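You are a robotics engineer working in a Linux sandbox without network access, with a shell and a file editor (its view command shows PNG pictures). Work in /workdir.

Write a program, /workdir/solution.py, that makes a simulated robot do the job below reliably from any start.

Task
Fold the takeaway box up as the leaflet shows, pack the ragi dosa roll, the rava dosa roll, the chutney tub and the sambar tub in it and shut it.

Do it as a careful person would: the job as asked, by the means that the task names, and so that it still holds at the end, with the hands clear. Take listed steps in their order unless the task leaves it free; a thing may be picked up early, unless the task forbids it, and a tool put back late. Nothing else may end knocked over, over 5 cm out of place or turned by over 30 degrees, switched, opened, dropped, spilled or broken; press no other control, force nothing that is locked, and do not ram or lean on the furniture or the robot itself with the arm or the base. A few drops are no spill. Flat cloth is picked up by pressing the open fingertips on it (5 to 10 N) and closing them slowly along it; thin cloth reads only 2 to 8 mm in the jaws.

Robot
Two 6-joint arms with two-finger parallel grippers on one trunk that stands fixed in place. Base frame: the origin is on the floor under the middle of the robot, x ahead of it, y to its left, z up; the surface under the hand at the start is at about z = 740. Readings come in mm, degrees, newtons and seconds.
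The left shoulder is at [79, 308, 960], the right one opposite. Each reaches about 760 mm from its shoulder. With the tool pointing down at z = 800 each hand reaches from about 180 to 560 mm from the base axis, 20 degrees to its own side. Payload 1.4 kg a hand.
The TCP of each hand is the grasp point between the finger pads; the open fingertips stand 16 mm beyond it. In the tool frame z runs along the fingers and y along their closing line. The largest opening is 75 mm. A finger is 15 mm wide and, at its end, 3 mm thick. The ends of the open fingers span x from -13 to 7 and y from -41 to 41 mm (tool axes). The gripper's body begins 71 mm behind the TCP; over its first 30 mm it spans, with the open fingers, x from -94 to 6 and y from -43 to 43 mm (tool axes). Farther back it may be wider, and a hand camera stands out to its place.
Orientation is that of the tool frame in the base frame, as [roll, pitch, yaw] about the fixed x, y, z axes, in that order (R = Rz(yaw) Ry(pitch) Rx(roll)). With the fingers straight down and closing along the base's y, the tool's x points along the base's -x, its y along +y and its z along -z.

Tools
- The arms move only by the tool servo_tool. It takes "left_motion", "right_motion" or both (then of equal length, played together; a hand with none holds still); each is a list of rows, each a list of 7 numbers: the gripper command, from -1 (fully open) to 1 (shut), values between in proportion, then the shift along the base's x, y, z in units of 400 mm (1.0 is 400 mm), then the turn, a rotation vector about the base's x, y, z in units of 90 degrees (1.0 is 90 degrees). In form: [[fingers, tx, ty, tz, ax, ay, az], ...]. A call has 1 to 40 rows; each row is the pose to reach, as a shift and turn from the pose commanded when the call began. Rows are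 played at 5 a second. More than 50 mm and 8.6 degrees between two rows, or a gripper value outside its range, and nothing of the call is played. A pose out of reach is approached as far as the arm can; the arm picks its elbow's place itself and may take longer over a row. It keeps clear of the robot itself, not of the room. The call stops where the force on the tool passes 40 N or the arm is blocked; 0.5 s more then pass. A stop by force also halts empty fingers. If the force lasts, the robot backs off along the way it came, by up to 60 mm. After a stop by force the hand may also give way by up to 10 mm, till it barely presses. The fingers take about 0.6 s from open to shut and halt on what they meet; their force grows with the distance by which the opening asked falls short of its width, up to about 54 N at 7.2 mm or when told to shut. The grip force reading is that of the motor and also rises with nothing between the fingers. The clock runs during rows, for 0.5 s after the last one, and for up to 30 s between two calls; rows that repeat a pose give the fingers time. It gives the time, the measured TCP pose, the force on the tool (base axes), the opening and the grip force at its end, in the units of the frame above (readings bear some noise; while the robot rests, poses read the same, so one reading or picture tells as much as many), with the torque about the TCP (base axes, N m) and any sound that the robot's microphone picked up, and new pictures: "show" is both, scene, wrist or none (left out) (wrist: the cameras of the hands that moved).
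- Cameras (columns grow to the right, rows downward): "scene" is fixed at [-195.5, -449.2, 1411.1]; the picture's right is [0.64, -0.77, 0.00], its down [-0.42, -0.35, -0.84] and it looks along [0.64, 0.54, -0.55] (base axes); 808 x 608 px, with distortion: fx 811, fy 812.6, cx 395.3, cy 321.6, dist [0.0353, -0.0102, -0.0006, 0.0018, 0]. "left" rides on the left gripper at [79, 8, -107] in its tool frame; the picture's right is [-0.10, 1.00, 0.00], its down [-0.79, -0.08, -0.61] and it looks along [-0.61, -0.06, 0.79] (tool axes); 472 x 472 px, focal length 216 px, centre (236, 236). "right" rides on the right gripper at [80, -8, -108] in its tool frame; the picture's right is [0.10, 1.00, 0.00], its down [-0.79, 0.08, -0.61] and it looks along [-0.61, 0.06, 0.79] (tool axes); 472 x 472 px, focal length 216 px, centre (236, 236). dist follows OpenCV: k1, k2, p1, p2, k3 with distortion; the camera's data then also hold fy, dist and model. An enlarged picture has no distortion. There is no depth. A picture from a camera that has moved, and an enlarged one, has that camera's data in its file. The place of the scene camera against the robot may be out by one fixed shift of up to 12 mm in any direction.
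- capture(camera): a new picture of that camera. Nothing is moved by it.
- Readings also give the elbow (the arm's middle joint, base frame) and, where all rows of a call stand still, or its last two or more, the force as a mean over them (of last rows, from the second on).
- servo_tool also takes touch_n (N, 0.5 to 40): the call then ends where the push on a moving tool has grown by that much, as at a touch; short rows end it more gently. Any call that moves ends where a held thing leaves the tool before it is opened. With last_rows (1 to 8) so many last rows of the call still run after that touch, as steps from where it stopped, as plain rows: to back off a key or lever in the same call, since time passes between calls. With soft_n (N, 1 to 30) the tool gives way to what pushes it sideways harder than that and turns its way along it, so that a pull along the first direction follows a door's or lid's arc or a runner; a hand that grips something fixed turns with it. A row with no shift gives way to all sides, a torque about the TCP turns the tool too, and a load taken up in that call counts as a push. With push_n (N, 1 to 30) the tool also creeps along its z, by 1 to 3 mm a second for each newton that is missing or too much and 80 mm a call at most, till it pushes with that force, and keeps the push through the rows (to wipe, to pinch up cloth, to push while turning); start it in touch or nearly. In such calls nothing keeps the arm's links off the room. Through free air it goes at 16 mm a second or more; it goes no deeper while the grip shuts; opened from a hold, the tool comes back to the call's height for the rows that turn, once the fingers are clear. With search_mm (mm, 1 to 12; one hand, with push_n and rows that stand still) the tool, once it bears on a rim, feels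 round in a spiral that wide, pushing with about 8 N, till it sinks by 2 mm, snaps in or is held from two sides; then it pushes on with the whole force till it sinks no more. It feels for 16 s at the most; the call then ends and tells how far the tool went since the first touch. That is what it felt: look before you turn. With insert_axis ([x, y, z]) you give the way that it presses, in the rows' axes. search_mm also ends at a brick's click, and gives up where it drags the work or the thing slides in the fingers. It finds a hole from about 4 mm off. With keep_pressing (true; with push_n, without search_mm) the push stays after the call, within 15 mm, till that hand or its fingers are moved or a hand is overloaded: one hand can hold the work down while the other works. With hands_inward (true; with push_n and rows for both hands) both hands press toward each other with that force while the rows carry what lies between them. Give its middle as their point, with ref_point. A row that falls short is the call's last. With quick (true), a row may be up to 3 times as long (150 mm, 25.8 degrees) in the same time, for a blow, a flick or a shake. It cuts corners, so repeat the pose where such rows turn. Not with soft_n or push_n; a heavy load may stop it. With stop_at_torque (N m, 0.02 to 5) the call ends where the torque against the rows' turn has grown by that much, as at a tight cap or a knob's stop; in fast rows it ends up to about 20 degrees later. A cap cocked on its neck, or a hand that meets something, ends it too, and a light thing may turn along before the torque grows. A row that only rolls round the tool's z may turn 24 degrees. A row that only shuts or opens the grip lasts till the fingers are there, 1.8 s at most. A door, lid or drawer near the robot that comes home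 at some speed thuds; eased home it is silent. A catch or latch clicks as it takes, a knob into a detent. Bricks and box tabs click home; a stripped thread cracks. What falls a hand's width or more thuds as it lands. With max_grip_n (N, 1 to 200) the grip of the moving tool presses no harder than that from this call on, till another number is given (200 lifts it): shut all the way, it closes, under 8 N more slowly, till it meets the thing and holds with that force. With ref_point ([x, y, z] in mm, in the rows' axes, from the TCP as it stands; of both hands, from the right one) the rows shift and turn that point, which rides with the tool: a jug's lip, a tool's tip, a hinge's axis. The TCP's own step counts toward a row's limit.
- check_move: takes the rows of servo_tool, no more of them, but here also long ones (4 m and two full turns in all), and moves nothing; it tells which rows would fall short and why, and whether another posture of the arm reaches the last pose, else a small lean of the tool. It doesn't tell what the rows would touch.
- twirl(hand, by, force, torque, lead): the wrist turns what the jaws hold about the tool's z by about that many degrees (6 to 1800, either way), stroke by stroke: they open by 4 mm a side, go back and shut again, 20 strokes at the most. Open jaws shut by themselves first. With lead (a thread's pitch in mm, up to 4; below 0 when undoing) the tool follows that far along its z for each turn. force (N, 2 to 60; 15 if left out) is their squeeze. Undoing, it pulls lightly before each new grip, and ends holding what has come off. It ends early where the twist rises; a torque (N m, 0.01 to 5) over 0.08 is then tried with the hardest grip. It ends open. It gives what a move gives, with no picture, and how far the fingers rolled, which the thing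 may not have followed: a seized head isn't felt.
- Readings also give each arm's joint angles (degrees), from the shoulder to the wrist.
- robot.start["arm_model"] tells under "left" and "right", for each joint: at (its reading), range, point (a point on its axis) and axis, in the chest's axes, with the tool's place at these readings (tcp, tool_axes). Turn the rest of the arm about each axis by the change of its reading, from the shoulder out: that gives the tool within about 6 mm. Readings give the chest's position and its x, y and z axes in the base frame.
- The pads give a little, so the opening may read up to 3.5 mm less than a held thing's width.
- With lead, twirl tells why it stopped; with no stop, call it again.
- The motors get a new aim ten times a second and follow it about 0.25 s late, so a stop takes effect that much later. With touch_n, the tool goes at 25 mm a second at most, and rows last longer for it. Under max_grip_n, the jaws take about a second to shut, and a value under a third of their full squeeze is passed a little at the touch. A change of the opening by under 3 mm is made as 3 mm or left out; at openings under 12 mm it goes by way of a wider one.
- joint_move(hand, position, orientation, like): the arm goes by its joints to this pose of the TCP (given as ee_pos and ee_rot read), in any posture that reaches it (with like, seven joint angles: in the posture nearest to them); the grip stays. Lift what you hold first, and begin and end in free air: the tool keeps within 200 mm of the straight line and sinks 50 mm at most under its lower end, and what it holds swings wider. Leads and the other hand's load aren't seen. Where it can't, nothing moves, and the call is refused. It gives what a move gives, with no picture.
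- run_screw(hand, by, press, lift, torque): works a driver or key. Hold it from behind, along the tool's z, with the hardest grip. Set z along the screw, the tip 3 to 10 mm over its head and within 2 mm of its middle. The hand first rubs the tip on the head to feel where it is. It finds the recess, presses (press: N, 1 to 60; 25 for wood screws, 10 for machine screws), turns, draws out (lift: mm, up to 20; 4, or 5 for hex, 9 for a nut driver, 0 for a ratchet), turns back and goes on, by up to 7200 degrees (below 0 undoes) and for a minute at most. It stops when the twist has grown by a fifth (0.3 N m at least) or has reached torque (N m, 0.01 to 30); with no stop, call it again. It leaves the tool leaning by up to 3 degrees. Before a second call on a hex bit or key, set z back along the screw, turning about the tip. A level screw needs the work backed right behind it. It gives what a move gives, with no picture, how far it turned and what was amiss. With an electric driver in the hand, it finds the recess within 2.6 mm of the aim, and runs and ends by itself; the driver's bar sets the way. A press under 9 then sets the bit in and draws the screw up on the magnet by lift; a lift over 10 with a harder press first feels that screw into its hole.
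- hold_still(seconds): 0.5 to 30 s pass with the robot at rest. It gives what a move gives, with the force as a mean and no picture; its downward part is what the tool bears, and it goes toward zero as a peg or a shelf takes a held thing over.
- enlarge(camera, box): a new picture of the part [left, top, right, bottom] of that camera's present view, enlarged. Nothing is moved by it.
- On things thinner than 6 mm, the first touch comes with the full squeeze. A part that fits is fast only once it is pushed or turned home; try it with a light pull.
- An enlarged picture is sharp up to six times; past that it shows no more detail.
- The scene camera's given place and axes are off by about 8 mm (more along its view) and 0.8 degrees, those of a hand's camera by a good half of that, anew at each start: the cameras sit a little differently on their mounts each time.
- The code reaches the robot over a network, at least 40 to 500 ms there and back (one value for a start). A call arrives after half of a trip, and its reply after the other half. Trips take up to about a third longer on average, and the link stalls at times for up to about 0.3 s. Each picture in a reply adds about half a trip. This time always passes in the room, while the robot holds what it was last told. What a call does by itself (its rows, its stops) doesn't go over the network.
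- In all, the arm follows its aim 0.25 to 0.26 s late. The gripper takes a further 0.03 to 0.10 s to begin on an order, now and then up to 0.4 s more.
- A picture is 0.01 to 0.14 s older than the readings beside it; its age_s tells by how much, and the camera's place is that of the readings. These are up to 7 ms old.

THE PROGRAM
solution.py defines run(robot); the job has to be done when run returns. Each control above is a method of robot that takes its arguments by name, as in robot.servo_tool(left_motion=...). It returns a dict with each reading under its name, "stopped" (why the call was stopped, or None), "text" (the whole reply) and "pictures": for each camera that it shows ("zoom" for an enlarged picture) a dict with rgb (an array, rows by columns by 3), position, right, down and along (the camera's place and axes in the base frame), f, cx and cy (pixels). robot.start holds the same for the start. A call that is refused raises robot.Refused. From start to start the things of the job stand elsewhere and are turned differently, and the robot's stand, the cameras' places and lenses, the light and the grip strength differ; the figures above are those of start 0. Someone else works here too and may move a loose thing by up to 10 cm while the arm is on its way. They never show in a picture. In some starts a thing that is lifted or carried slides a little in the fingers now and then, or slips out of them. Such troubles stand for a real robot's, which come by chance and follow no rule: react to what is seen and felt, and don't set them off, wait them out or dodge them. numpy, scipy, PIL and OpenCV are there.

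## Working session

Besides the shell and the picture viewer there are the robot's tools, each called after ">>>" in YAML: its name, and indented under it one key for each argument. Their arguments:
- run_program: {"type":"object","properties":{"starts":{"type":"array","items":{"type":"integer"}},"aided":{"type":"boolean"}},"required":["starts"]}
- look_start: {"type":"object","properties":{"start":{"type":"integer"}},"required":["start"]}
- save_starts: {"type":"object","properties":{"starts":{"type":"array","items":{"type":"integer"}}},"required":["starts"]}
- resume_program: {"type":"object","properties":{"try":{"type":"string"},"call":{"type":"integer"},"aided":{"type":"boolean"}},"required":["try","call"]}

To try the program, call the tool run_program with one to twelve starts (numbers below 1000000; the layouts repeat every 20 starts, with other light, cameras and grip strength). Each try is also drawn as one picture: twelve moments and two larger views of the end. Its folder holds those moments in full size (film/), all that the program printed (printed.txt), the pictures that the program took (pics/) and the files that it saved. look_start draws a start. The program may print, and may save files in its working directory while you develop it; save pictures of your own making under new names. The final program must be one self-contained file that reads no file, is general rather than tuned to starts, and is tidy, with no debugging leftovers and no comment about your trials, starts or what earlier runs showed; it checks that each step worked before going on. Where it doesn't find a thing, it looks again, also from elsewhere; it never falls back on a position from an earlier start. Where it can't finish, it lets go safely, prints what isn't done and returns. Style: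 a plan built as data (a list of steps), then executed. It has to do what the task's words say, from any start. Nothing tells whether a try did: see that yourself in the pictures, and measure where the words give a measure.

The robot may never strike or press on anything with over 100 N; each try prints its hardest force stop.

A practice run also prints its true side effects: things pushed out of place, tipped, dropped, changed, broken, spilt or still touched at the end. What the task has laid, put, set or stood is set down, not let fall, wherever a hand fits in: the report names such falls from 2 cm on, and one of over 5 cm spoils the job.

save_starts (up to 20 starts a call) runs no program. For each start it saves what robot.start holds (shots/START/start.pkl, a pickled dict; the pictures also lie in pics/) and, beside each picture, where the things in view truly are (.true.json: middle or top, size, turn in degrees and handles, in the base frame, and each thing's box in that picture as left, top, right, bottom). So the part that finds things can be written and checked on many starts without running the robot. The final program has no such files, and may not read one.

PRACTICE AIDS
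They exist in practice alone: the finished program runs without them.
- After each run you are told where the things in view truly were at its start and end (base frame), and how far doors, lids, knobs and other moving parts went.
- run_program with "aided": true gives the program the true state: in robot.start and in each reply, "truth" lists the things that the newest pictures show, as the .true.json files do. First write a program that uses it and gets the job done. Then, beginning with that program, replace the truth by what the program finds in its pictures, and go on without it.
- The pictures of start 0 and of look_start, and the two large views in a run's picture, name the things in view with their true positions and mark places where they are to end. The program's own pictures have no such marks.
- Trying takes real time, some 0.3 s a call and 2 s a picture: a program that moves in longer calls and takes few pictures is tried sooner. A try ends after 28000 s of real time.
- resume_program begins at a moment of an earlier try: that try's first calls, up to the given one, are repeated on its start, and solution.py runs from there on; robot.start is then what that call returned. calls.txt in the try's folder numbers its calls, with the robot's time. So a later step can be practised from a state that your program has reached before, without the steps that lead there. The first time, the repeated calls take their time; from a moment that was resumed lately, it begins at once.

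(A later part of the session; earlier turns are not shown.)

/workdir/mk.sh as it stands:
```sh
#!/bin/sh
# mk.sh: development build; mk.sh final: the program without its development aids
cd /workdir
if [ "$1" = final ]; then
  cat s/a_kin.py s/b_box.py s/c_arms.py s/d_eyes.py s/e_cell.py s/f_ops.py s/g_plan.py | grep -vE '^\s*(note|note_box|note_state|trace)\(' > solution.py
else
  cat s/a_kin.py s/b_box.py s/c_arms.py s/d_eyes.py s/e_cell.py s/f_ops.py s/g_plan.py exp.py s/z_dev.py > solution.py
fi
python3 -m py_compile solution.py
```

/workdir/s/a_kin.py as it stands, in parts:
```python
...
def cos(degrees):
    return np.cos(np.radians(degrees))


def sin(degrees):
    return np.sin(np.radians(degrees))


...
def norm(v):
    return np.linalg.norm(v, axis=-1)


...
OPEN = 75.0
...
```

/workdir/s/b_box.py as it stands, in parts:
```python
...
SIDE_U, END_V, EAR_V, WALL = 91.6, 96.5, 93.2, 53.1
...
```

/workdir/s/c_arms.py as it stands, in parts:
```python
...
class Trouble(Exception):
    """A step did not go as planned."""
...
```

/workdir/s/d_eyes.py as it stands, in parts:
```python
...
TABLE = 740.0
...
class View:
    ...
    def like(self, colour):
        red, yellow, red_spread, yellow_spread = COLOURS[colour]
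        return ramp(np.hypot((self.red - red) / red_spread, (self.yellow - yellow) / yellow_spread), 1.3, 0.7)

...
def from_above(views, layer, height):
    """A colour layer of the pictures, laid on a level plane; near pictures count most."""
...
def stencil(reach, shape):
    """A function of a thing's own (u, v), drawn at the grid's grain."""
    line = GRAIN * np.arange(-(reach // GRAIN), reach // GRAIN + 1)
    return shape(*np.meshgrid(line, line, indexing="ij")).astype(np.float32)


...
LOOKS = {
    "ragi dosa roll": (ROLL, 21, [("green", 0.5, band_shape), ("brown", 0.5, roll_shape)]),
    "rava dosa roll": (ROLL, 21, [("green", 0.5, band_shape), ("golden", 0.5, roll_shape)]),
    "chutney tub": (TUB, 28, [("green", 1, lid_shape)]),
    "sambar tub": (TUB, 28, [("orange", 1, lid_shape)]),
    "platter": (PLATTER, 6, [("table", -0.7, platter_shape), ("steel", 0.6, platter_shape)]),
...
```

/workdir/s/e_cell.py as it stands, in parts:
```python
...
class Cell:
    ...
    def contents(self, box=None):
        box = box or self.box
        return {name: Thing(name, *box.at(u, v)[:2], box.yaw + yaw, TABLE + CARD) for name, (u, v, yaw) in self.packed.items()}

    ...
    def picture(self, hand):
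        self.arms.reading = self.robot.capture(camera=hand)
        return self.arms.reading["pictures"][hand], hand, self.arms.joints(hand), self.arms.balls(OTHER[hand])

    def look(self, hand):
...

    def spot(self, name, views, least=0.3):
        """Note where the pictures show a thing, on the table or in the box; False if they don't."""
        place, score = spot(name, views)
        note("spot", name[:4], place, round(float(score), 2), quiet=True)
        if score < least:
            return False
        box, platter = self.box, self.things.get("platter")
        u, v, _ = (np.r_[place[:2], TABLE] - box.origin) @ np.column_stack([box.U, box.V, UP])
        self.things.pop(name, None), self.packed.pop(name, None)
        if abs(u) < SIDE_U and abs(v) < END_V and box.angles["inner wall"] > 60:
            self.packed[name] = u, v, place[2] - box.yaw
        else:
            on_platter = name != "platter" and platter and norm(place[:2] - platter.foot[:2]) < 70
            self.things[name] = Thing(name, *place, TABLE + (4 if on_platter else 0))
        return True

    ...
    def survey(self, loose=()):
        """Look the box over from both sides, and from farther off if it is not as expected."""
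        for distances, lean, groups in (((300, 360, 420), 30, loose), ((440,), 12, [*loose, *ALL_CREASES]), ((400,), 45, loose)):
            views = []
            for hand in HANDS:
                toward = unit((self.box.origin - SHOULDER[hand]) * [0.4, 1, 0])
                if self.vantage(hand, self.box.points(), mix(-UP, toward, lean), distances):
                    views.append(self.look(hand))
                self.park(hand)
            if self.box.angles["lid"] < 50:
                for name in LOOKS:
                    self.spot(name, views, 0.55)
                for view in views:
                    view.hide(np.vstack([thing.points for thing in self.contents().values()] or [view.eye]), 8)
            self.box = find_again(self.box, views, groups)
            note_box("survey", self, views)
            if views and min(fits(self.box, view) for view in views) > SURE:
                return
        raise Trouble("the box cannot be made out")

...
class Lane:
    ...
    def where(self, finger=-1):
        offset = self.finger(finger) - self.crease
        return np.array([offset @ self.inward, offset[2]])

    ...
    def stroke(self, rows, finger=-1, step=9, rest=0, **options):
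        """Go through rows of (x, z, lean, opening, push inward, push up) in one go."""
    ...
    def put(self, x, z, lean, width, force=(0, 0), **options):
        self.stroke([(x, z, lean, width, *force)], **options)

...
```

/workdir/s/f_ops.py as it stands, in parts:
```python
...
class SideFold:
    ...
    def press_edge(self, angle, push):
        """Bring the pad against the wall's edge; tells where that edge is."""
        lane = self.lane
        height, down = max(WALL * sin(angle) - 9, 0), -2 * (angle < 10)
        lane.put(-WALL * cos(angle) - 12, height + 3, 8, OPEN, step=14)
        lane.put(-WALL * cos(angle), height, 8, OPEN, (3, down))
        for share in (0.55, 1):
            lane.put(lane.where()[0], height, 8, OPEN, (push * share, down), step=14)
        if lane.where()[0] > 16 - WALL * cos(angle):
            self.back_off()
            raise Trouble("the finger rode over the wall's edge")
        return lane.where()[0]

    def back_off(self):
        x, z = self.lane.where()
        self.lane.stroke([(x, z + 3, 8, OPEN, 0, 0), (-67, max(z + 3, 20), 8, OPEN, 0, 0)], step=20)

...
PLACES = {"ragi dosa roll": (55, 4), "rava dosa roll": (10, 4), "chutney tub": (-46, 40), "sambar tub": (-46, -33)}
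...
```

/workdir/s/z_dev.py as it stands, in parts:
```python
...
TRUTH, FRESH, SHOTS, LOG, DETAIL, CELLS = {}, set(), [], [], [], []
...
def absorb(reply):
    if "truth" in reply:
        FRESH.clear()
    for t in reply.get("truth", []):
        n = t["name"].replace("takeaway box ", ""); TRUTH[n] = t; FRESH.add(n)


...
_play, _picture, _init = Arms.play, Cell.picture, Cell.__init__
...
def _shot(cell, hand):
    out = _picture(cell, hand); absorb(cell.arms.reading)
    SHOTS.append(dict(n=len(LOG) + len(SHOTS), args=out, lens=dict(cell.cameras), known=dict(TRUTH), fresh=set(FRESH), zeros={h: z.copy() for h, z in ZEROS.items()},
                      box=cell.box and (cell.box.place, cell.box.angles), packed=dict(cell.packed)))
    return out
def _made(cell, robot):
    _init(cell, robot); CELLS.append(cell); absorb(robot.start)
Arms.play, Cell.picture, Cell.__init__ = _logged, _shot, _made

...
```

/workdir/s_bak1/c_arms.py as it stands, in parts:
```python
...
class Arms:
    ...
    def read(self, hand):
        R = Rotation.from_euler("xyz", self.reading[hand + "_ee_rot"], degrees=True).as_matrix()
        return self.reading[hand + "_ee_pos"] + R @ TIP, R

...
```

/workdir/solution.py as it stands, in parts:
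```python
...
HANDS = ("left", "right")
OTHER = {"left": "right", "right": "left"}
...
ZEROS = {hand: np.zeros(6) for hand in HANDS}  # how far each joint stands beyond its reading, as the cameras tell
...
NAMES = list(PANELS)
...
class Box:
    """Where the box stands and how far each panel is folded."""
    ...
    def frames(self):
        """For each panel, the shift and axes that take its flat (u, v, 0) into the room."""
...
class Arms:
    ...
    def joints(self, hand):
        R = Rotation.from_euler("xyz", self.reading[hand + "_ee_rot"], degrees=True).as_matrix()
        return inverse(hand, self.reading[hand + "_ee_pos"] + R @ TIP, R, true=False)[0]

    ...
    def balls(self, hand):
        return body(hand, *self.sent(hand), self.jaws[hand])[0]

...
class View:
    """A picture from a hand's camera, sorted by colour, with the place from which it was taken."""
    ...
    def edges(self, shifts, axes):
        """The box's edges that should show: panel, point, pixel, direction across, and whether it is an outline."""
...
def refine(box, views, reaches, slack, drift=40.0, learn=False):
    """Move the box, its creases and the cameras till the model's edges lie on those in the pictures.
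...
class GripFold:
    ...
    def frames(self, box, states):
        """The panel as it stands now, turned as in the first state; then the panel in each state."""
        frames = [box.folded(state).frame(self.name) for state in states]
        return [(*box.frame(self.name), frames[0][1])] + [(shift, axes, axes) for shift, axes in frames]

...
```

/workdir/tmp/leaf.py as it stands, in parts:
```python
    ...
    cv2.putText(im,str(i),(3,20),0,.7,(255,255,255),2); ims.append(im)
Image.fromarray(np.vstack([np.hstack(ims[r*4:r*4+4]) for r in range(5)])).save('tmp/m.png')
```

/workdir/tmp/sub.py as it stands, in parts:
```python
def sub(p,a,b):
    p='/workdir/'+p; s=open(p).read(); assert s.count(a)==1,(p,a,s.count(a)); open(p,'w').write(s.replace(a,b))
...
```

```bash
cd /workdir && sed -n 672,706p s/f_ops.py; cat tmp/sub.py; cat tmp/fake.py; ls runs | tail -5; cat runs/069*/*/printed.txt 2>/dev/null | head -30; ls runs/069*
```

```text
    @staticmethod
    def way(states, s, v):
        return [states[0].at(s * (SIDE_U + 26), v, z) for z in (90, 22)] + [state.at(s * (SIDE_U + 8), v, 22) for state in states]

    def run(self):
        cell, arms, (s, v, length) = self.cell, self.cell.arms, self.push
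        states = self.states(cell.box, s, v, length)
        above, beside, *pushes = self.way(states, s, v)
        cell.travel(self.hand, above, self.R, 0)
        arms.go(self.hand, (beside,), *(pushing(self.hand, tip, self.R, -2 * s * cell.box.U) for tip in pushes), step=12, rest=1)
        cell.box = states[-1]
        arms.go(self.hand, *((tip, self.R) for tip in self.way(states[-1:], s, v)[1::-1]), step=20)


class Shut:
    """One hand presses the lid down while the other tucks the flap in behind the front wall."""
    loose = LID_CREASES

    def __init__(self, cell, box, name):
        self.cell, self.margin, best = cell, -100.0, -1e9
        states = self.states(box)
        trees = [cell.tree(state) for state in states]
        self.hand = HANDS[int(box.V[1] > 0)]
        s = np.sign(box.U[0])
        for u in (0, 25 * s, 50 * s):
            way, spot = [box.at(u, v, z) for v, z in ((-122, 110), (-120, 76), (-90, 64))], (0.6 * u, LID_V + 85)
            tuck_R, tuck_margin, tuck_balls = stances(self.hand, way, [trees[1], trees[1], trees[2]])
            press_R, press_margin, press_balls = stances(OTHER[self.hand], [self.on_lid(state, spot) for state in states], trees)
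            for i in range(min(len(tuck_R), 12)):
                margin = np.minimum(np.minimum(press_margin, tuck_margin[i]), arm_gap(press_balls[:, 2], tuck_balls[i, 2]) + 10)
                score = np.minimum(margin, 25) - 12 * press_R[:, 2, 2] - 0.05 * abs(u)
                j = np.argmax(score)
                if score[j] > best:
                    best, self.margin, self.u, self.spot = score[j], margin[j], u, spot
                    self.tuck_R, self.press_R = tuck_R[i], press_R[j]
def sub(p,a,b):
    p='/workdir/'+p; s=open(p).read(); assert s.count(a)==1,(p,a,s.count(a)); open(p,'w').write(s.replace(a,b))
def between(p,a,b,new):
    p='/workdir/'+p; s=open(p).read(); assert s.count(a)==1,(p,a,s.count(a)); i=s.index(a); j=s.index(b,i) if b else len(s); open(p,'w').write(s[:i]+new+s[j:])
"""offline dry run: ideal arms, box follows the program's expectations"""
import sys,pickle,time,json,glob,os
sys.path.insert(0,'/workdir/tmp'); os.chdir('/workdir')
src=open('/workdir/solution.py').read(); G={}; exec(src,G); globals().update({k:v for k,v in G.items() if not k.startswith('__')})
from lay2 import truth
def known(i):
    """what the robot saw of this layout in its latest run"""
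    for f in sorted(glob.glob('runs/*/states.pkl'))[::-1]:
        if int(f.split('start')[1].split('/')[0])%20==i:
            S=pickle.load(open(f,'rb'))
            if S and S[0][1].startswith('stand the') : return S[0][2]
class Fake:
    class Refused(Exception): pass
    def __init__(s,i):
        s.start=pickle.load(open(f'shots/{i}/start.pkl','rb')); s.r=dict(s.start); s.T=truth(i); s.calls=0; s.i=i
    def servo_tool(s,**k):
        r=dict(s.r); s.calls+=1
        for h in HANDS:
            m=k.get(h+'_motion')
            if not m: continue
            m=np.array(m); assert len(m)<=40
            P=np.vstack([[0,0,0],m[:,1:4]*400]); Rr=Rotation.from_rotvec(np.vstack([[0,0,0],m[:,4:]*np.pi/2]))
            assert norm(np.diff(P,axis=0)).max()<=50 and np.degrees((Rr[1:]*Rr[:-1].inv()).magnitude()).max()<=8.6
            R0=Rotation.from_euler('xyz',r[h+'_ee_rot'],degrees=True); Rs=(Rr*R0).as_matrix(); tips=r[h+'_ee_pos']+P+Rs@TIP
            mg=body(h,tips,Rs,0)[1][1:].min()
            if mg<-3: print(' LOW MARGIN',h,round(mg),tips[-1],end='')
            r[h+'_ee_pos']=r[h+'_ee_pos']+P[-1]; r[h+'_ee_rot']=(Rr[-1]*R0).as_euler('xyz',degrees=True)
            if 'max_grip_n' in k: s.least={4.5:32,9:56}.get(k['max_grip_n'],2); s.h=h
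            r[h+'_width']=max(s.least if getattr(s,'h',0)==h else 2,(1-m[-1,0])*37.5)
        r['t']+=len(m if m is not None else k['left_motion'])/5+.8; r['text']=''; r['stopped']=None; r.pop('truth',None); s.r=r; return r
def explore(cell,offset):
    T=cell.robot.T; b=T['takeaway box']; k=known(cell.robot.i)
    if k:
        restore(cell,k)
        for z in ZEROS.values(): z[:]=0
    else:
        cell.box=Box(*b['centre'][:2],b['yaw'],740); cell.fixtures=np.array([[2000.,0,0]]); cell.table_edge=150; print('(no leaflet)',end='')
        for n in PLACES: cell.things[n]=Thing(n,*T[n]['centre'][:2],T[n]['yaw'],740+4*('roll' in n))
        a,c=cell.things['ragi dosa roll'],cell.things['rava dosa roll']; cell.things['platter']=Thing('platter',*((a.foot+c.foot)/2)[:2],a.yaw,740)
    cell.park()
def spot_(cell,name,views,least=0):
    w=cell.work; cell.things[name]=w.thing; return True
_take=Pack.take
def take(w): w.cell.work=w; _take(w)
_prun=Pack.run
def prun(w): _prun(w); w.cell.packed[w.name]=(*PLACES[w.name],0)
Pack.take,Pack.run=take,prun
Cell.explore=explore; Cell.spot=spot_; Cell.look=lambda *a:None; Cell.survey=Cell.confirm=lambda *a,**k:None
G['trace']=lambda *a:0; SideFold.lift=SideFold.pry=lambda *a:True
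Lane.feel_table=lambda s,x,l,w:s.put(x,0,l,w)
def note_(*w,quiet=False,same_line=False):
    if w[0]=='arrange': print(AB(w[1]),'%.0f'%w[3],*(['->%.0f,%.0f,%.0f'%tuple(w[4])] if w[4] is not None else []),end=' | ',flush=True)
G['note']=note_
if __name__=='__main__':
  for i in map(int,sys.argv[1:]):
    t=time.time(); f=Fake(i); print(f'== {i}',end=' ')
    G['_run'](f)
    print('   calls',f.calls,'cpu',round(time.time()-t))
068_start15
068_start8
069_start13
069_start4
069_start5
runs/069_start13:
calls.txt
detail.txt
film
film.png
log.pkl
pics
printed.txt
shots.pkl
solution.py
states.pkl

runs/069_start4:
calls.txt
detail.txt
film
film.png
log.pkl
pics
printed.txt
shots.pkl
solution.py
states.pkl

runs/069_start5:
calls.txt
detail.txt
film
film.png
log.pkl
pics
printed.txt
shots.pkl
solution.py
states.pkl
```

```bash
cd /workdir && python3 - <<'E'
import sys; sys.path.insert(0,'tmp')
from sub import *
sub('s/e_cell.py','''        self.arms.reading = self.robot.capture(camera=hand)
        return self.arms.reading["pictures"][hand], hand, self.arms.joints(hand), self.arms.balls(OTHER[hand])
''','''        picture = self.robot.capture(camera=hand)["pictures"][hand]
        return picture, hand, self.arms.joints(hand), self.arms.balls(OTHER[hand])
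''')
sub('s/z_dev.py','''    out = _picture(cell, hand); absorb(cell.arms.reading)
''','''    out = _picture(cell, hand)
''')
sub('s/z_dev.py','''def _made(cell, robot):
    _init(cell, robot); CELLS.append(cell); absorb(robot.start)
''','''class Spy:
    def __init__(self, robot): self.robot = robot
    def __getattr__(self, name): return getattr(self.robot, name)
    def capture(self, **k):
        reply = self.robot.capture(**k); absorb(reply); return reply
def _made(cell, robot):
    _init(cell, Spy(robot)); CELLS.append(cell); absorb(robot.start)
''')
E
./mk.sh; cat runs/069_start5/calls.txt | tail -5; cat runs/069_start5/printed.txt | tail; grep -n "capture" runs/068_start0/solution.py | head
```

```text
1 1.9 s servo_tool
2 3.9 s servo_tool
3 4.3 s capture
                    ~~~~~~~~~~~~^^^^^^
  File "solution.py", line 2085, in _shot
    out = _picture(cell, hand); absorb(cell.arms.reading)
  File "solution.py", line 892, in picture
    return self.arms.reading["pictures"][hand], hand, self.arms.joints(hand), self.arms.balls(OTHER[hand])
                                                      ~~~~~~~~~~~~~~~~^^^^^^
  File "solution.py", line 312, in joints
    R = Rotation.from_euler("xyz", self.reading[hand + "_ee_rot"], degrees=True).as_matrix()
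                                   ~~~~~~~~~~~~^^^^^^^^^^^^^^^^^^
KeyError: 'left_ee_rot'
465:        reply = self.robot.capture(camera=camera); absorb(reply)
```

>>> run_program:
  starts: [5]
  aided: true

```text
start 5: the program ran to its end; ended at 472 s after 216 calls; force stops 0; side effects: none; picture: runs/070_start5/film.png
truly, at the start (base frame, mm): takeaway box middle [407.0, 28.0, 741.0], turned 161.0 degrees; ragi dosa roll middle [550.0, -489.0, 756.0], turned -71.0 degrees; takeaway box inside top [406.0, 26.0, 743.0], turned 161.0 degrees; rava dosa roll middle [568.0, -547.0, 756.0], turned -74.0 degrees; chutney tub middle [325.0, 354.0, 754.0], turned 168.0 degrees; sambar tub middle [636.0, 238.0, 754.0], turned 30.0 degrees; takeaway box lid middle [328.0, -200.0, 741.0], turned to 0.0 degrees (shut 90.0, open 0.0); takeaway box lid flap middle [290.0, -308.0, 741.0], turned to 0.0 degrees (shut 90.0, open 0.0); takeaway box left lid wing middle [428.0, -239.0, 741.0], turned to 0.0 degrees (shut 90.0, open 0.0); takeaway box right lid wing middle [224.0, -168.0, 741.0], turned to 0.0 degrees (shut 90.0, open 0.0); takeaway box back wall middle [366.0, -89.0, 741.0], turned to -0.0 degrees (shut 90.0, open 0.0); takeaway box left back ear middle [478.0, -127.0, 742.0], turned to 0.0 degrees (shut 90.0, open 0.0); takeaway box right back ear middle [255.0, -50.0, 742.0], turned to 0.0 degrees (shut 90.0, open 0.0); takeaway box right front ear middle [335.0, 182.0, 741.0], turned to 0.0 degrees (shut 90.0, open 0.0); takeaway box left side middle [518.0, -11.0, 741.0], turned to -0.0 degrees (shut 90.0, open 0.0); takeaway box right side middle [295.0, 66.0, 741.0], turned to -0.0 degrees (shut 90.0, open 0.0)
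truly, at the end (base frame, mm): takeaway box middle [381.0, -10.0, 742.0], turned 161.0 degrees; ragi dosa roll middle [550.0, -489.0, 756.0], turned -71.0 degrees; takeaway box inside top [381.0, -12.0, 743.0], turned 161.0 degrees; rava dosa roll middle [568.0, -547.0, 756.0], turned -74.0 degrees; chutney tub middle [325.0, 354.0, 754.0], turned 168.0 degrees; sambar tub middle [636.0, 238.0, 754.0], turned 30.0 degrees; takeaway box lid flap middle [266.0, -346.0, 742.0], turned to 0.0 degrees (shut 90.0, open 0.0); takeaway box lid middle [303.0, -238.0, 741.0], turned to 0.0 degrees (shut 90.0, open 0.0); takeaway box left lid wing middle [404.0, -277.0, 742.0], turned to 0.0 degrees (shut 90.0, open 0.0); takeaway box right lid wing middle [200.0, -207.0, 742.0], turned to 0.0 degrees (shut 90.0, open 0.0); takeaway box right front ear middle [309.0, 144.0, 742.0], turned to 0.0 degrees (shut 90.0, open 0.0); takeaway box left back ear middle [448.0, -155.0, 768.0], turned to -40.4 degrees (shut 90.0, open 0.0); takeaway box back wall middle [341.0, -127.0, 742.0], turned to -0.0 degrees (shut 90.0, open 0.0); takeaway box inner wall middle [440.0, 162.0, 742.0], turned to -0.0 degrees (shut 90.0, open 0.0); steel dosa platter middle [559.0, -518.0, 744.0], turned -73.0 degrees; takeaway box wall top middle [431.0, 135.0, 742.0], turned to 0.0 degrees (shut 90.0, open 0.0)
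truly, parts that move: takeaway box lid turns from 90 (shut) to 0 (open) degrees: 0 at the start, 0 to 0 on the way, 0 at the end; takeaway box lid flap turns from 90 (shut) to 0 (open) degrees: 0 at the start, 0 to 0 on the way, 0 at the end; takeaway box left lid wing turns from 90 (shut) to 0 (open) degrees: 0 at the start, 0 to 0 on the way, 0 at the end; takeaway box right lid wing turns from 90 (shut) to 0 (open) degrees: 0 at the start, 0 to 0 on the way, 0 at the end; takeaway box back wall turns from 90 (shut) to 0 (open) degrees: -0 at the start, -0 to 0.1 on the way, -0 at the end; takeaway box left back ear turns from 90 (shut) to 0 (open) degrees: 0 at the start, -78.8 to 0.2 on the way, -40.4 at the end; takeaway box right back ear turns from 90 (shut) to 0 (open) degrees: 0 at the start, 0 to 0.2 on the way, 0.2 at the end; takeaway box right front ear turns from 90 (shut) to 0 (open) degrees: 0 at the start, 0 to 0.1 on the way, 0 at the end
right side: the finger rode over the wall's edge
116s rs -2 (0) | right side: the finger rode over the wall's edge
175s rs -2 (0) | right side: the finger rode over the wall's edge
235s rs -2 (0) | right side: the finger rode over the wall's edge
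295s rs -2 (0) | 472s ls 91 (91) | Stopped, as it did not come out as it should. Not done: stand the side walls up; fold the four ears in; roll the front wall over the ears; raise the back wall and the lid; fold the lid's wings; fold the lid's flap; pack the ragi dosa roll; pack the rava dosa roll; pack the chutney tub; pack the sambar tub; lower the lid, wings inside; shut the lid, flap inside
```

```bash
cd /workdir && cut -c1-220 runs/070_start5/detail.txt | head -120
```

```text
[19 t=29] spot ragi [ 540.9 -491.9  105.5] 0.77
[19 t=29] spot rava [ 559.  -550.3  104. ] 0.79
[19 t=29] spot chut [322.8 351.9   0. ] 0.82
[19 t=29] spot samb [634.4 229.8   0. ] 0.7
[19 t=29] spot plat [ 549.5 -526.1  105.5] 0.77
[29 t=58] spot ragi [ 539.5 -489.8  105.5] 0.72
[29 t=58] spot rava [ 558.6 -551.1  104. ] 0.75
[29 t=58] spot chut [320.7 351.3   0. ] 0.82
[29 t=58] spot samb [631.  228.7   0. ] 0.68
[29 t=58] spot plat [ 548.8 -528.1  105.5] 0.78
[29 t=58] arrange right side [401.1  21.9 160.2] 32 None
[31 t=64] confirm [403.  26. 160.] [-3.8 -2.4 -1.2] [0.9] [-0.1 -0.1  0.  -0.2 -0.3 -2. ]
[36 t=74] confirm [401.  23. 160.] [-6.3 -4.8 -0.9] [0.88] [ 0.1 -0.4  0.   0.2  0.2  1.7]
[37 t=76]    lane -63,19 F0,-4 
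[38 t=78]    lane -63,5 F0,-4 
[39 t=79]    lane -63,3 F1,-10 
[40 t=80]    lane -64,3 F-0,-0 
[41 t=82]    lane -53,3 F4,-11 
[42 t=83]    lane -16,6 F1,-4 
[43 t=85]    lane 57,17 F1,-3 
[44 t=88]    lane -68,21 F0,-5 
[56 t=116] spot ragi [ 556.3 -549.9   68.5] 0.54
[56 t=116] spot rava [ 556.6 -552.7  102.5] 0.75
[56 t=116] spot chut [ 546.9 -553.3    0. ] 0.39
[56 t=116] spot samb [629.7 227.7   0. ] 0.68
[56 t=116] spot plat [ 543.9 -530.3  104. ] 0.48
[56 t=116] survey [401.  21. 160.] [-5.5 -6.5 -0.8] [0.85, 0.84]
[56 t=116] 116s rs -2 (0)
[56 t=116] arrange right side [400.5  21.5 160.2] 32 None
[58 t=123] confirm [401.  23. 160.] [-5.4 -4.9 -1.4] [0.89] [-0.  -0.2  0.  -0.  -0.1 -2.6]
[63 t=133] confirm [400.  23. 160.] [-6.2 -5.4 -0.8] [0.87] [ 0.1 -0.2 -0.   0.1  0.   1.3]
[64 t=135]    lane -64,20 F1,-6 
[65 t=137]    lane -63,5 F0,-4 
[66 t=138]    lane -63,3 F1,-8 
[67 t=139]    lane -65,3 F0,-2 
[68 t=141]    lane -48,2 F3,-9 
[69 t=142]    lane -10,6 F1,-2 
[70 t=145]    lane 62,17 F2,-4 
[71 t=148]    lane -68,21 F0,-3 
[83 t=175] spot ragi [ 555.8 -549.7   68.5] 0.55
[83 t=175] spot rava [ 556.2 -552.4  102.5] 0.76
[83 t=175] spot chut [ 546.3 -553.     0. ] 0.39
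[83 t=175] spot samb [629.6 227.6   0. ] 0.68
[83 t=175] spot plat [670.1  78.1  94.5] 0.48
[83 t=175] survey [399.  23. 160.] [-5.1 -6.3 -0.7] [0.85, 0.84]
[83 t=175] 175s rs -2 (0)
[83 t=175] arrange right side [398.9  22.7 160.3] 32 None
[85 t=183] confirm [399.  24. 160.] [-5.1 -4.6 -1.3] [0.87] [-0.1 -0.1  0.  -0.  -0.2 -2.8]
[90 t=192] confirm [398.  23. 160.] [-6.1 -5.8 -0.9] [0.87] [ 0.1 -0.3  0.   0.1  0.1  1.4]
[91 t=195]    lane -64,20 F1,-7 
[92 t=196]    lane -64,6 F1,-8 
[93 t=198]    lane -64,3 F1,-11 
[94 t=199]    lane -65,4 F0,-4 
[95 t=200]    lane -38,3 F1,-7 
[96 t=202]    lane 1,8 F2,-7 
[97 t=204]    lane 71,18 F2,-5 
[98 t=207]    lane -67,23 F1,-7 
[110 t=235] spot ragi [ 556.4 -549.5   68.5] 0.54
[110 t=235] spot rava [ 556.7 -551.8  102.5] 0.76
[110 t=235] spot chut [ 547.9 -552.7    0. ] 0.41
[110 t=235] spot samb [629.7 227.8   0. ] 0.68
[110 t=235] spot plat [670.8  80.2  93. ] 0.49
[110 t=235] survey [398.  23. 160.] [-5.3 -5.6 -0.7] [0.86, 0.85]
[110 t=235] 235s rs -2 (0)
[110 t=235] arrange right side [397.7  23.4 160.3] 32 None
[112 t=242] confirm [398.  25. 160.] [-5.  -4.2 -1.3] [0.87] [ 0.  -0.1  0.  -0.  -0.1 -2.6]
[117 t=252] confirm [397.  24. 160.] [-6.2 -4.6 -0.7] [0.86] [ 0.1 -0.3 -0.   0.1  0.   1.6]
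[118 t=255]    lane -63,20 F0,-6 
[119 t=256]    lane -64,5 F0,-5 
[120 t=257]    lane -64,3 F1,-10 
[121 t=259]    lane -65,3 F0,-2 
[122 t=260]    lane -47,3 F3,-10 
[123 t=262]    lane -7,6 F1,-3 
[124 t=264]    lane 65,16 F0,-1 
[125 t=267]    lane -66,20 F0,-2 
[137 t=295] spot ragi [ 556.1 -549.9   68.5] 0.55
[137 t=295] spot rava [ 556.9 -552.7  102.5] 0.75
[137 t=295] spot chut [ 547.7 -553.3    0. ] 0.39
[137 t=295] spot samb [629.2 227.3   0. ] 0.69
[137 t=295] spot plat [669.9  77.9  94.5] 0.49
[137 t=295] survey [396.  23. 160.] [-5.7 -5.6 -0.7] [0.85, 0.85] lf=-3(0) llw=-3(0)
[137 t=295] 295s rs -2 (0)
[137 t=295] arrange left side [396.3  23.4 160.3] 16 [370.  -20.  160.3]
[140 t=308] confirm [395.  23. 160.] [-6.9 -6.  -1. ] [0.87] [ 0.2 -0.2  0.   0.1  0.  -1.7] lf=-3(0)
[152 t=339] spot ragi [327.5 344.2 157. ] 0.38
[152 t=339] spot rava [327.5 344.2 157. ] 0.38
[152 t=339] spot chut [326.8 350.3   0. ] 0.5
[152 t=339] spot samb [631.  228.5   0. ] 0.61
[152 t=339] spot plat [ 547.9 -525.7  110.5] 0.53
[152 t=339] survey [376.  -7. 161.] [-6.4 -5.3 -0.3] [0.85, 0.86] lf=-3(0) llw=-3(0)
[152 t=339] arrange left side [375.6  -7.3 160.7] 15 [370.  -20.  160.7]
[155 t=352] confirm [375.  -8. 160.] [-6.7 -5.8 -0.5] [0.86] [ 0.3 -0.3  0.   0.   0.  -2.4] lf=-3(0) llw=-3(0)
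[167 t=381] spot ragi [328.  344.3 157. ] 0.38
[167 t=381] spot rava [328.  344.3 157. ] 0.38
[167 t=381] spot chut [326.7 350.6   0. ] 0.49
[167 t=381] spot samb [631.2 229.2   0. ] 0.59
[167 t=381] spot plat [ 547.9 -525.3  110.5] 0.53
[167 t=381] survey [372. -13. 161.] [-6.7 -5.2 -0.3] [0.86, 0.84] lf=-4(0) llw=-4(0)
[167 t=381] arrange left side [372.3 -13.2 160.7] 14 None
[170 t=390] confirm [372. -15. 160.] [-7.1 -7.5 -0.8] [0.88] [ 0.3 -0.   0.   0.   0.2 -1.4] lf=-4(0) llw=-4
[175 t=400] confirm [377. -17. 161.] [-7.4 -4.8 -0.3] [0.86] [ 0.  -0.4  0.  -0.4  0.1 -1.6] lf=-4 llw=-4
[176 t=403]    lane -64,20 F0,-1 
[177 t=404]    lane -64,6 F-0,-2 
[178 t=406]    lane -64,2 F0,-2 
[179 t=407]    lane -64,0 F-0,-3 
[180 t=408]    lane -66,3 F0,-0 
[181 t=410]    lane -56,1 F4,-2 
[182 t=411]    lane -53,0 F6,-3 
[183 t=412]    lane -53,0 F13,-3 
[184 t=415]    lane -66,22 F0,-0 ls=6
[185 t=417]    lane -65,4 F0,-1 ls=6
[186 t=418]    lane -55,0 F4,-2 ls=6
[187 t=419]    lane -51,0 F5,-3 ls=6
[188 t=421]    lane -51,0 F12,-2 ls=6
[189 t=422]    lane -50,11 F13,4 ls=18
[190 t=424]    lane -43,26 F13,2 ls=34
[191 t=425]    lane -31,38 F10,1 ls=53
[192 t=426]    lane -4,42 F7,1 ls=84
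[193 t=427]    lane 12,44 F5,1 ls=105
[194 t=429]    lane 17,42 F4,-0 ls=112
```

```bash
cd /workdir && cat > tmp/sh.py <<'E'
"""load the shots of a run: views(run, a, b)"""
import sys,pickle,os,time
os.chdir('/workdir')
src=open('/workdir/solution.py').read(); G={}; exec(src,G); globals().update({k:v for k,v in G.items() if not k.startswith('__')})
def load(run):
    import glob
    return pickle.load(open(glob.glob(f'runs/{run}*/shots.pkl')[0],'rb'))
def view(S,s):
    last=next(x for x in S if x['lens'] and len(x['lens'])==2 and x['n']>=s['n']) if any(x['lens'] and x['n']>=s['n'] for x in S) else S[-1]
    z=s['zeros'] if np.any(s['zeros']['left']) else next(x for x in S if np.any(x['zeros']['left']))['zeros']
    for h in HANDS: ZEROS[h][:]=z[h]
    return View(*s['args'],*last['lens'][s['args'][1]])
def views(S,a,b):
    return [view(S,s) for s in S if a<=s['n']<=b]
def draw(s,v,box=None,scale=1.5):
    im=np.ascontiguousarray(s['args'][0]['rgb'][...,::-1]); im=cv2.resize(im,None,fx=scale,fy=scale)
    if box is not None:
        _,_,px,_,ol=v.edges(*box.frames())
        for p,o in zip(px,ol): cv2.circle(im,(p*scale).astype(int).tolist(),1,(0,255,0) if o else (255,128,0),-1)
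    cv2.putText(im,str(s['n'])+s['args'][1][0],(4,16),0,0.55,(255,255,255),2)
    return im
def sheet(ims,cols,name='tmp/m.png'):
    while len(ims)%cols: ims.append(ims[0]*0)
    cv2.imwrite(name,np.vstack([np.hstack(ims[i:i+cols]) for i in range(0,len(ims),cols)]))
def tbox(s):
    k=s['known']; b=k['takeaway box']
    return Box(*b['centre'][:2],b['yaw'],740,{n:k[n]['now'] for n in NAMES if n in k and 'now' in k[n]})
if __name__=='__main__':
    S=load(sys.argv[1]); a,b=int(sys.argv[2]),int(sys.argv[3]); ims=[]
    sel=[s for s in S if a<=s['n']<=b]
    for i,s in enumerate(sel):
        v=view(S,s); fit=next((x['fit'] for x in S if x['n']>=s['n'] and 'fit' in x),None)
        box=fit and Box(*fit[0],740,fit[1])
        if box: refine(box,[v],(5,4,3),{},drift=0.1)
        ims.append(draw(s,v,box,float(sys.argv[4]) if len(sys.argv)>4 else 1))
    sheet(ims,min(len(ims),4 if len(ims)>4 else 2 if len(ims)==4 else 3))
E
python3 tmp/sh.py 070 0 60 0.8
```

```text
(no output)
```

View /workdir/tmp/m.png

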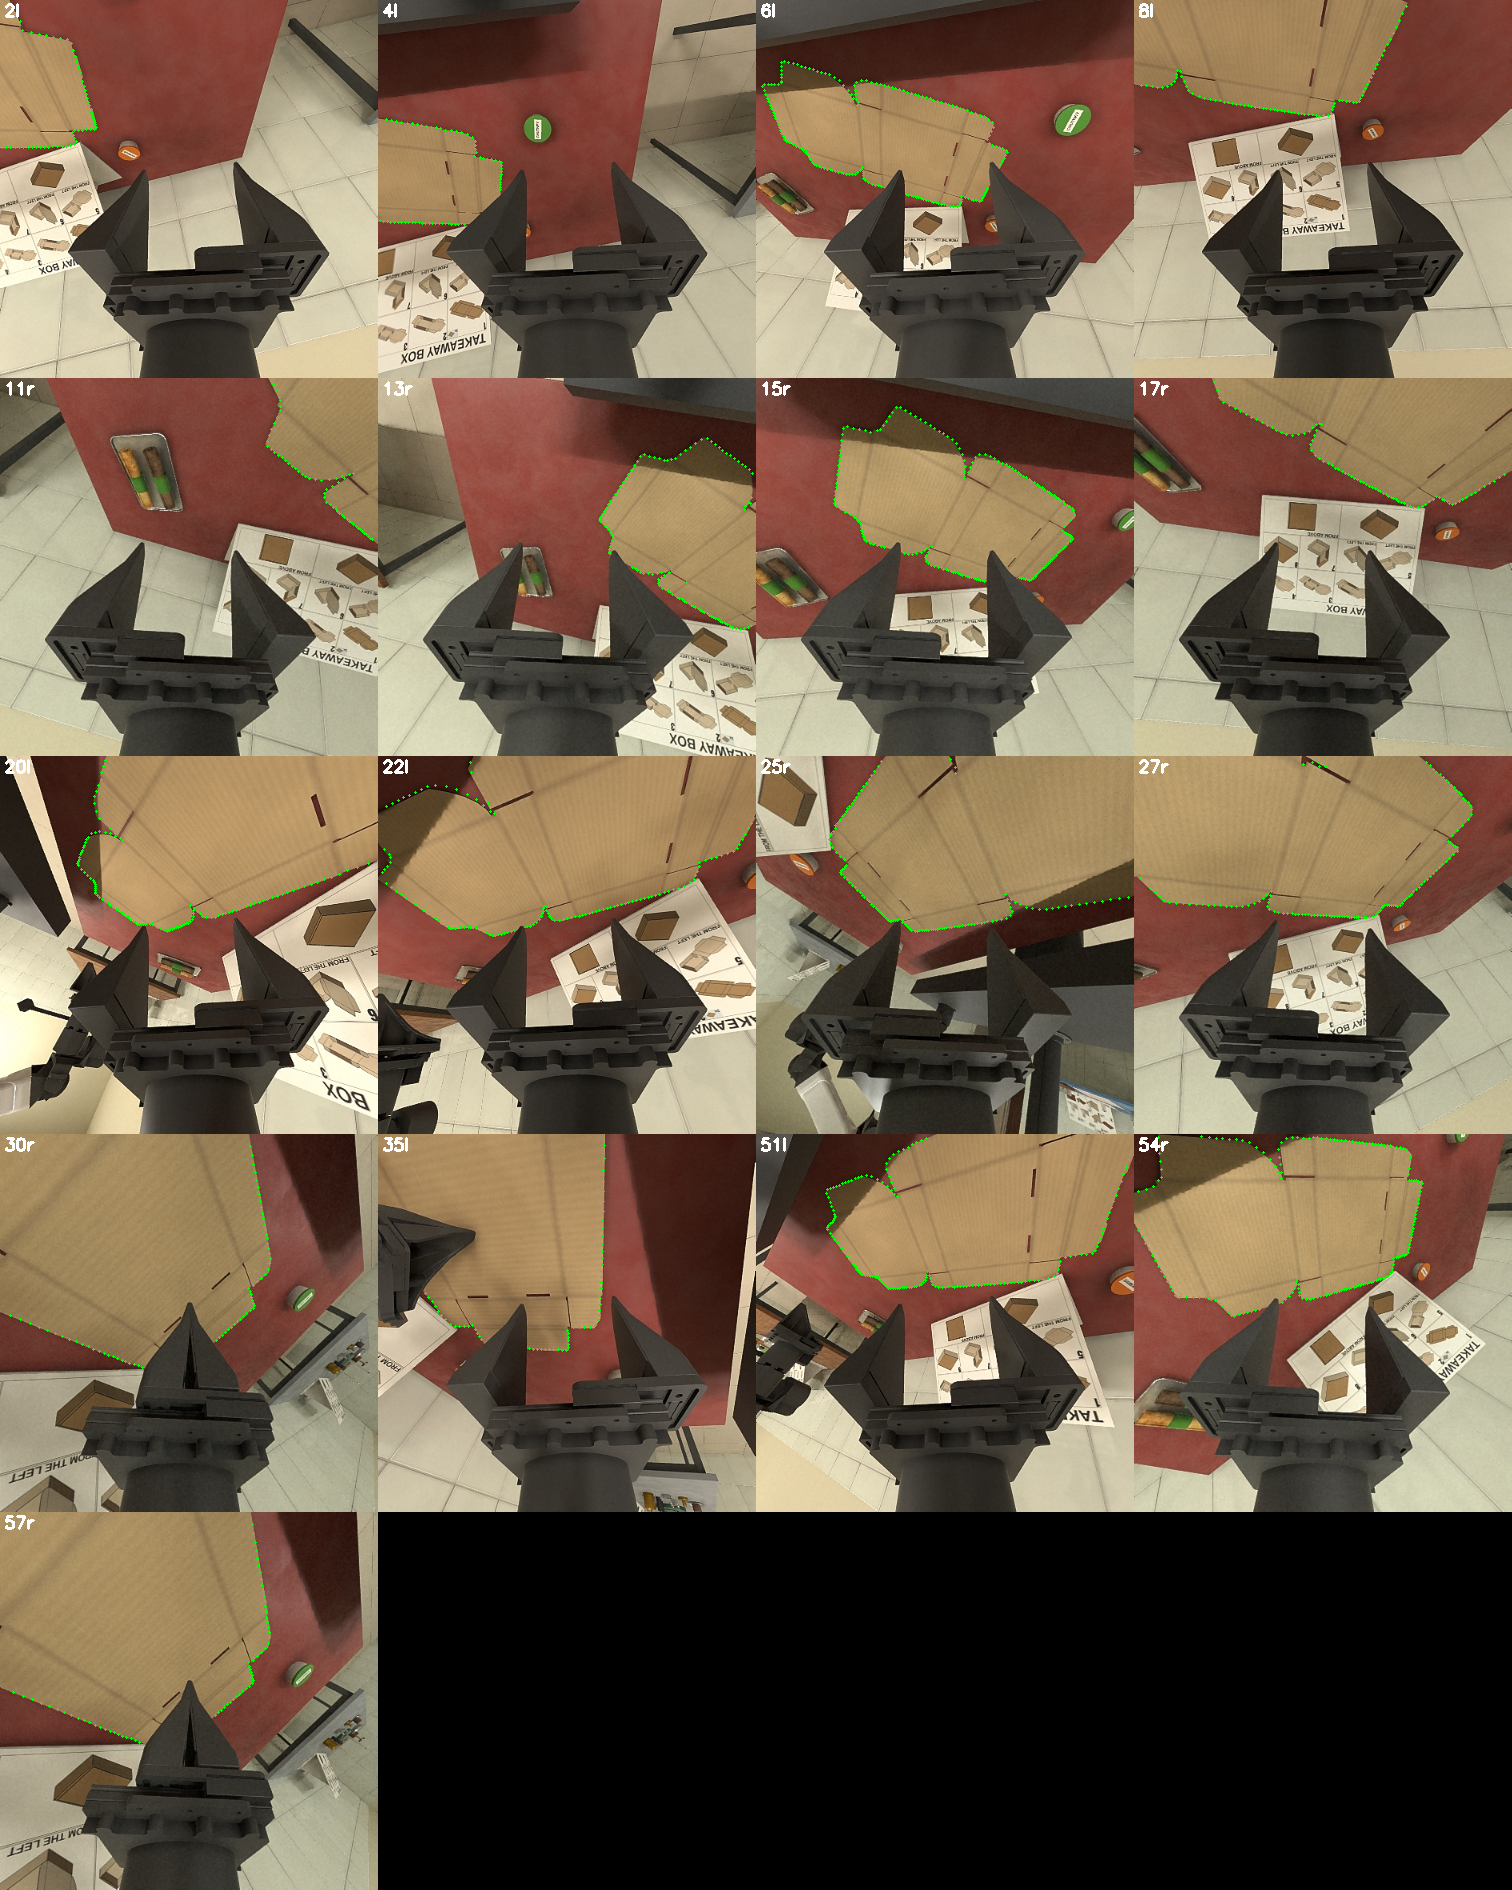

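```bash
cd /workdir && cat > tmp/v7.py <<'E'
import sys; sys.path.insert(0,'/workdir/tmp')
from sh import *
def parts(name,vs):
    size,height,marks=LOOKS[name]
    pose,score=spot(name,vs); out=[]
    for colour,weight,shape in marks:
        layer=np.sign(weight)*from_above(vs,lambda v:v.like(colour),TABLE+height); st=stencil(size[1]*0.6+25,shape)
        spin=cv2.getRotationMatrix2D((len(st)//2,)*2,float(pose[2]),1)
        sc=cv2.filter2D(layer,-1,cv2.warpAffine(st,spin,st.shape),borderType=cv2.BORDER_CONSTANT)
        i,j=int(round((pose[0]-60)/4)),int(round((pose[1]+760)/4)); out.append(round(float(sc[i,j]),2))
    return pose.round(),round(float(score),2),out
S=load('070')
for a,b in ((0,18),(50,55),(145,152)):
    vs=views(S,a,b)
    for n in LOOKS: print(a,n[:4],*parts(n,vs))
for s in S[:8]:
    print(s['n'],*[(n[:4],*parts(n,[view(S,s)])) for n in list(LOOKS)[:4]])
E
python3 tmp/v7.py
```

```text
0 ragi [ 542. -493.  107.] 0.79 [0.87, 0.7]
0 rava [ 559. -550.  104.] 0.79 [0.84, 0.74]
0 chut [321. 352.   0.] 0.74 [0.74]
0 samb [634. 231.   0.] 0.66 [0.66]
0 plat [ 549. -527.  106.] 0.75 [0.89, 0.21]
50 ragi [ 556. -550.   68.] 0.54 [0.89, 0.2]
50 rava [ 557. -553.  102.] 0.75 [0.93, 0.56]
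50 chut [ 547. -553.    0.] 0.39 [0.39]
50 samb [630. 228.   0.] 0.68 [0.68]
50 plat [ 544. -530.  104.] 0.48 [0.58, 0.12]
145 ragi [327. 344. 157.] 0.38 [0.75, -0.0]
145 rava [327. 344. 157.] 0.38 [0.75, 0.0]
145 chut [327. 350.   0.] 0.5 [0.5]
145 samb [631. 228.   0.] 0.61 [0.61]
145 plat [ 548. -526.  110.] 0.53 [0.64, 0.13]
2 ('ragi', array([587.,  -9., 140.]), 0.2, [0.0, 0.4]) ('rava', array([684., 252., 118.]), 0.03, [0.0, 0.05]) ('chut', array([  64., -756.,    0.]), 0.0, [0.0]) ('samb', array([634., 233.,   0.]), 0.72, [0.72])
4 ('ragi', array([329., 375.,   0.]), 0.25, [0.5, -0.0]) ('rava', array([319., 332.,  90.]), 0.25, [0.5, 0.01]) ('chut', array([321., 354.,   0.]), 0.8, [0.8]) ('samb', array([632., 240.,   0.]), 0.21, [0.21])
6 ('ragi', array([ 543., -504.,  104.]), 0.61, [0.65, 0.56]) ('rava', array([ 563., -567.,  118.]), 0.6, [0.69, 0.51]) ('chut', array([321., 348.,   0.]), 0.84, [0.84]) ('samb', array([631., 226.,   0.]), 0.38, [0.38])
8 ('ragi', array([641.,  65., 148.]), 0.18, [0.0, 0.35]) ('rava', array([651.,  61.,  20.]), 0.03, [0.0, 0.05]) ('chut', array([  64., -756.,    0.]), 0.0, [0.0]) ('samb', array([634., 228.,   0.]), 0.73, [0.73])
11 ('ragi', array([ 544., -494.,  108.]), 0.82, [0.95, 0.68]) ('rava', array([ 561., -552.,  106.]), 0.88, [0.97, 0.8]) ('chut', array([ 539., -480.,    0.]), 0.39, [0.39]) ('samb', array([ 507., -550.,    0.]), 0.16, [0.16])
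13 ('ragi', array([ 542., -497.,  109.]), 0.79, [0.93, 0.64]) ('rava', array([ 544., -497.,   51.]), 0.48, [0.91, 0.06]) ('chut', array([ 536., -482.,    0.]), 0.35, [0.35]) ('samb', array([ 196., -232.,    0.]), 0.02, [0.02])
15 ('ragi', array([ 539., -494.,  106.]), 0.86, [0.97, 0.74]) ('rava', array([ 556., -548.,  102.]), 0.81, [0.95, 0.67]) ('chut', array([327., 348.,   0.]), 0.52, [0.52]) ('samb', array([630., 232.,   0.]), 0.19, [0.19])
17 ('ragi', array([ 544., -492.,  106.]), 0.75, [0.9, 0.6]) ('rava', array([ 564., -544.,   99.]), 0.52, [0.73, 0.32]) ('chut', array([ 537., -485.,    0.]), 0.48, [0.48]) ('samb', array([636., 233.,   0.]), 0.69, [0.69])
```

```bash
cd /workdir && python3 - <<'E'
import sys; sys.path.insert(0,'tmp')
from sub import *
sub('s/d_eyes.py','[("green", 0.5, band_shape), ("brown", 0.5, roll_shape)]','[("green", 0.3, band_shape), ("brown", 0.7, roll_shape)]')
sub('s/d_eyes.py','[("green", 0.5, band_shape), ("golden", 0.5, roll_shape)]','[("green", 0.3, band_shape), ("golden", 0.7, roll_shape)]')
sub('s/e_cell.py','''    def spot(self, name, views, least=0.3):''','''    def spot(self, name, views, least=0.35):''')
sub('s/e_cell.py','''        if score < least:
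            return False
        box, platter''','''        others = [thing for other, thing in {**self.things, **self.contents()}.items() if other not in (name, "platter")]
        if score < least or name != "platter" and any(norm(place[:2] - thing.foot[:2]) < 27 for thing in others):
            return False
        box, platter''')
sub('s/e_cell.py','''                for name in LOOKS:
                    self.spot(name, views, 0.55)''','''                for name in PLACES:
                    self.spot(name, views, 0.55)''')
sub('s/f_ops.py','''        lane.put(-WALL * cos(angle) - 12, height + 3, 8, OPEN, step=14)
''','''        lane.stroke([(-WALL * cos(angle) - 12, height + z, 8, OPEN, 0, down) for z in (3, 0)], step=14, rest=1)
''')
sub('s/f_ops.py','''max(WALL * sin(angle) - 9, 0), -2 * (angle < 10)''','''max(WALL * sin(angle) - 9, 0), -3 * (angle < 10)''')
E
./mk.sh; python3 - <<'E'
import pickle,numpy as np
np.set_printoptions(precision=1,suppress=True,linewidth=200)
L=pickle.load(open('/workdir/runs/070_start5/log.pkl','rb'))
for rows,r in L:
    if 74<r['t']<86 or 402<r['t']<414: print(round(r['t']),*[(h,np.array(r[h+'_ee_pos']),np.array(r[h+'_wrist_force'])) for h in ('left','right')])
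E
```

```text
76 ('left', array([312.2, 110.3, 779.2]), array([-0.4, -0.4,  2.7])) ('right', array([423. ,  24.4, 755.7]), array([ 2.8,  0.6, 23.4]))
78 ('left', array([311.9, 110.4, 765.1]), array([-1.4,  0.7,  2.1])) ('right', array([423. ,  24.4, 755.7]), array([ 2.7,  0.7, 21.9]))
79 ('left', array([312. , 110.4, 762.5]), array([-0.9,  0.9,  6.8])) ('right', array([423.1,  24.4, 755.7]), array([ 3.1, -0.1, 23.2]))
80 ('left', array([311.6, 110.9, 766.3]), array([ 1.6, -0.6, -0.9])) ('right', array([423. ,  24.4, 755.8]), array([ 2.2, -0.6, 23. ]))
82 ('left', array([323.5, 107.2, 765.7]), array([-6.5,  3.1,  5.9])) ('right', array([421.6,  24.7, 755.5]), array([ 3.8, -1.2, 23.6]))
83 ('left', array([354.2,  94.9, 774.6]), array([ 2.7, -2. , -1.2])) ('right', array([420.2,  24.7, 755.1]), array([ 3.1, -3.8, 22.2]))
85 ('left', array([419.2,  72.8, 789.5]), array([ 0.7, -1.5,  0.1])) ('right', array([417.6,  25.3, 755. ]), array([ 8.7, -1.6, 23.3]))
403 ('left', array([351.4,  -3.9, 754.6]), array([ 0.8, -0.1, 16.9])) ('right', array([479.9, -94.6, 780.4]), array([0.9, 1. , 1.6]))
404 ('left', array([351.4,  -3.9, 754.6]), array([ 1.2,  0.1, 16.1])) ('right', array([479.6, -94.2, 766.6]), array([ 0.5, -0.1,  1.2]))
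406 ('left', array([351.4,  -3.9, 754.6]), array([ 0.9, -1.2, 15.6])) ('right', array([479.8, -94.8, 762.6]), array([-0.4,  0.6,  0.8]))
407 ('left', array([351.4,  -3.9, 754.6]), array([ 1. ,  0.6, 15.8])) ('right', array([479.6, -94.5, 760.3]), array([-2.4, -1.4,  4.8]))
408 ('left', array([351.4,  -3.9, 754.6]), array([ 1.1, -0.8, 17.1])) ('right', array([481.4, -94.6, 764.4]), array([-5.4, -1.8,  0.3]))
410 ('left', array([352.5,  -2.9, 755. ]), array([-1.1,  0.2, 17. ])) ('right', array([470.3, -91. , 760.8]), array([10.4,  1.8,  2.4]))
411 ('left', array([354.8,  -4.2, 756.5]), array([-3.4,  2. , 19.3])) ('right', array([466.3, -89. , 761.1]), array([8.1, 0.9, 4.5]))
412 ('left', array([356.4,  -3.8, 757.5]), array([-4.7, -0.4, 15.6])) ('right', array([463.6, -87. , 760.4]), array([13.6, -1.1,  5.3]))
```

```bash
cd /workdir && python3 - <<'E'
import sys; sys.path.insert(0,'tmp')
from sub import *
sub('s/f_ops.py','''        if lane.where()[0] > 16 - WALL * cos(angle):
            self.back_off()
            raise Trouble("the finger rode over the wall's edge")
''','''            if lane.where()[0] > 16 - WALL * cos(angle):
                self.back_off()
                raise Trouble("the finger rode over the wall's edge")
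''')
E
./mk.sh
```

```text
(no output)
```

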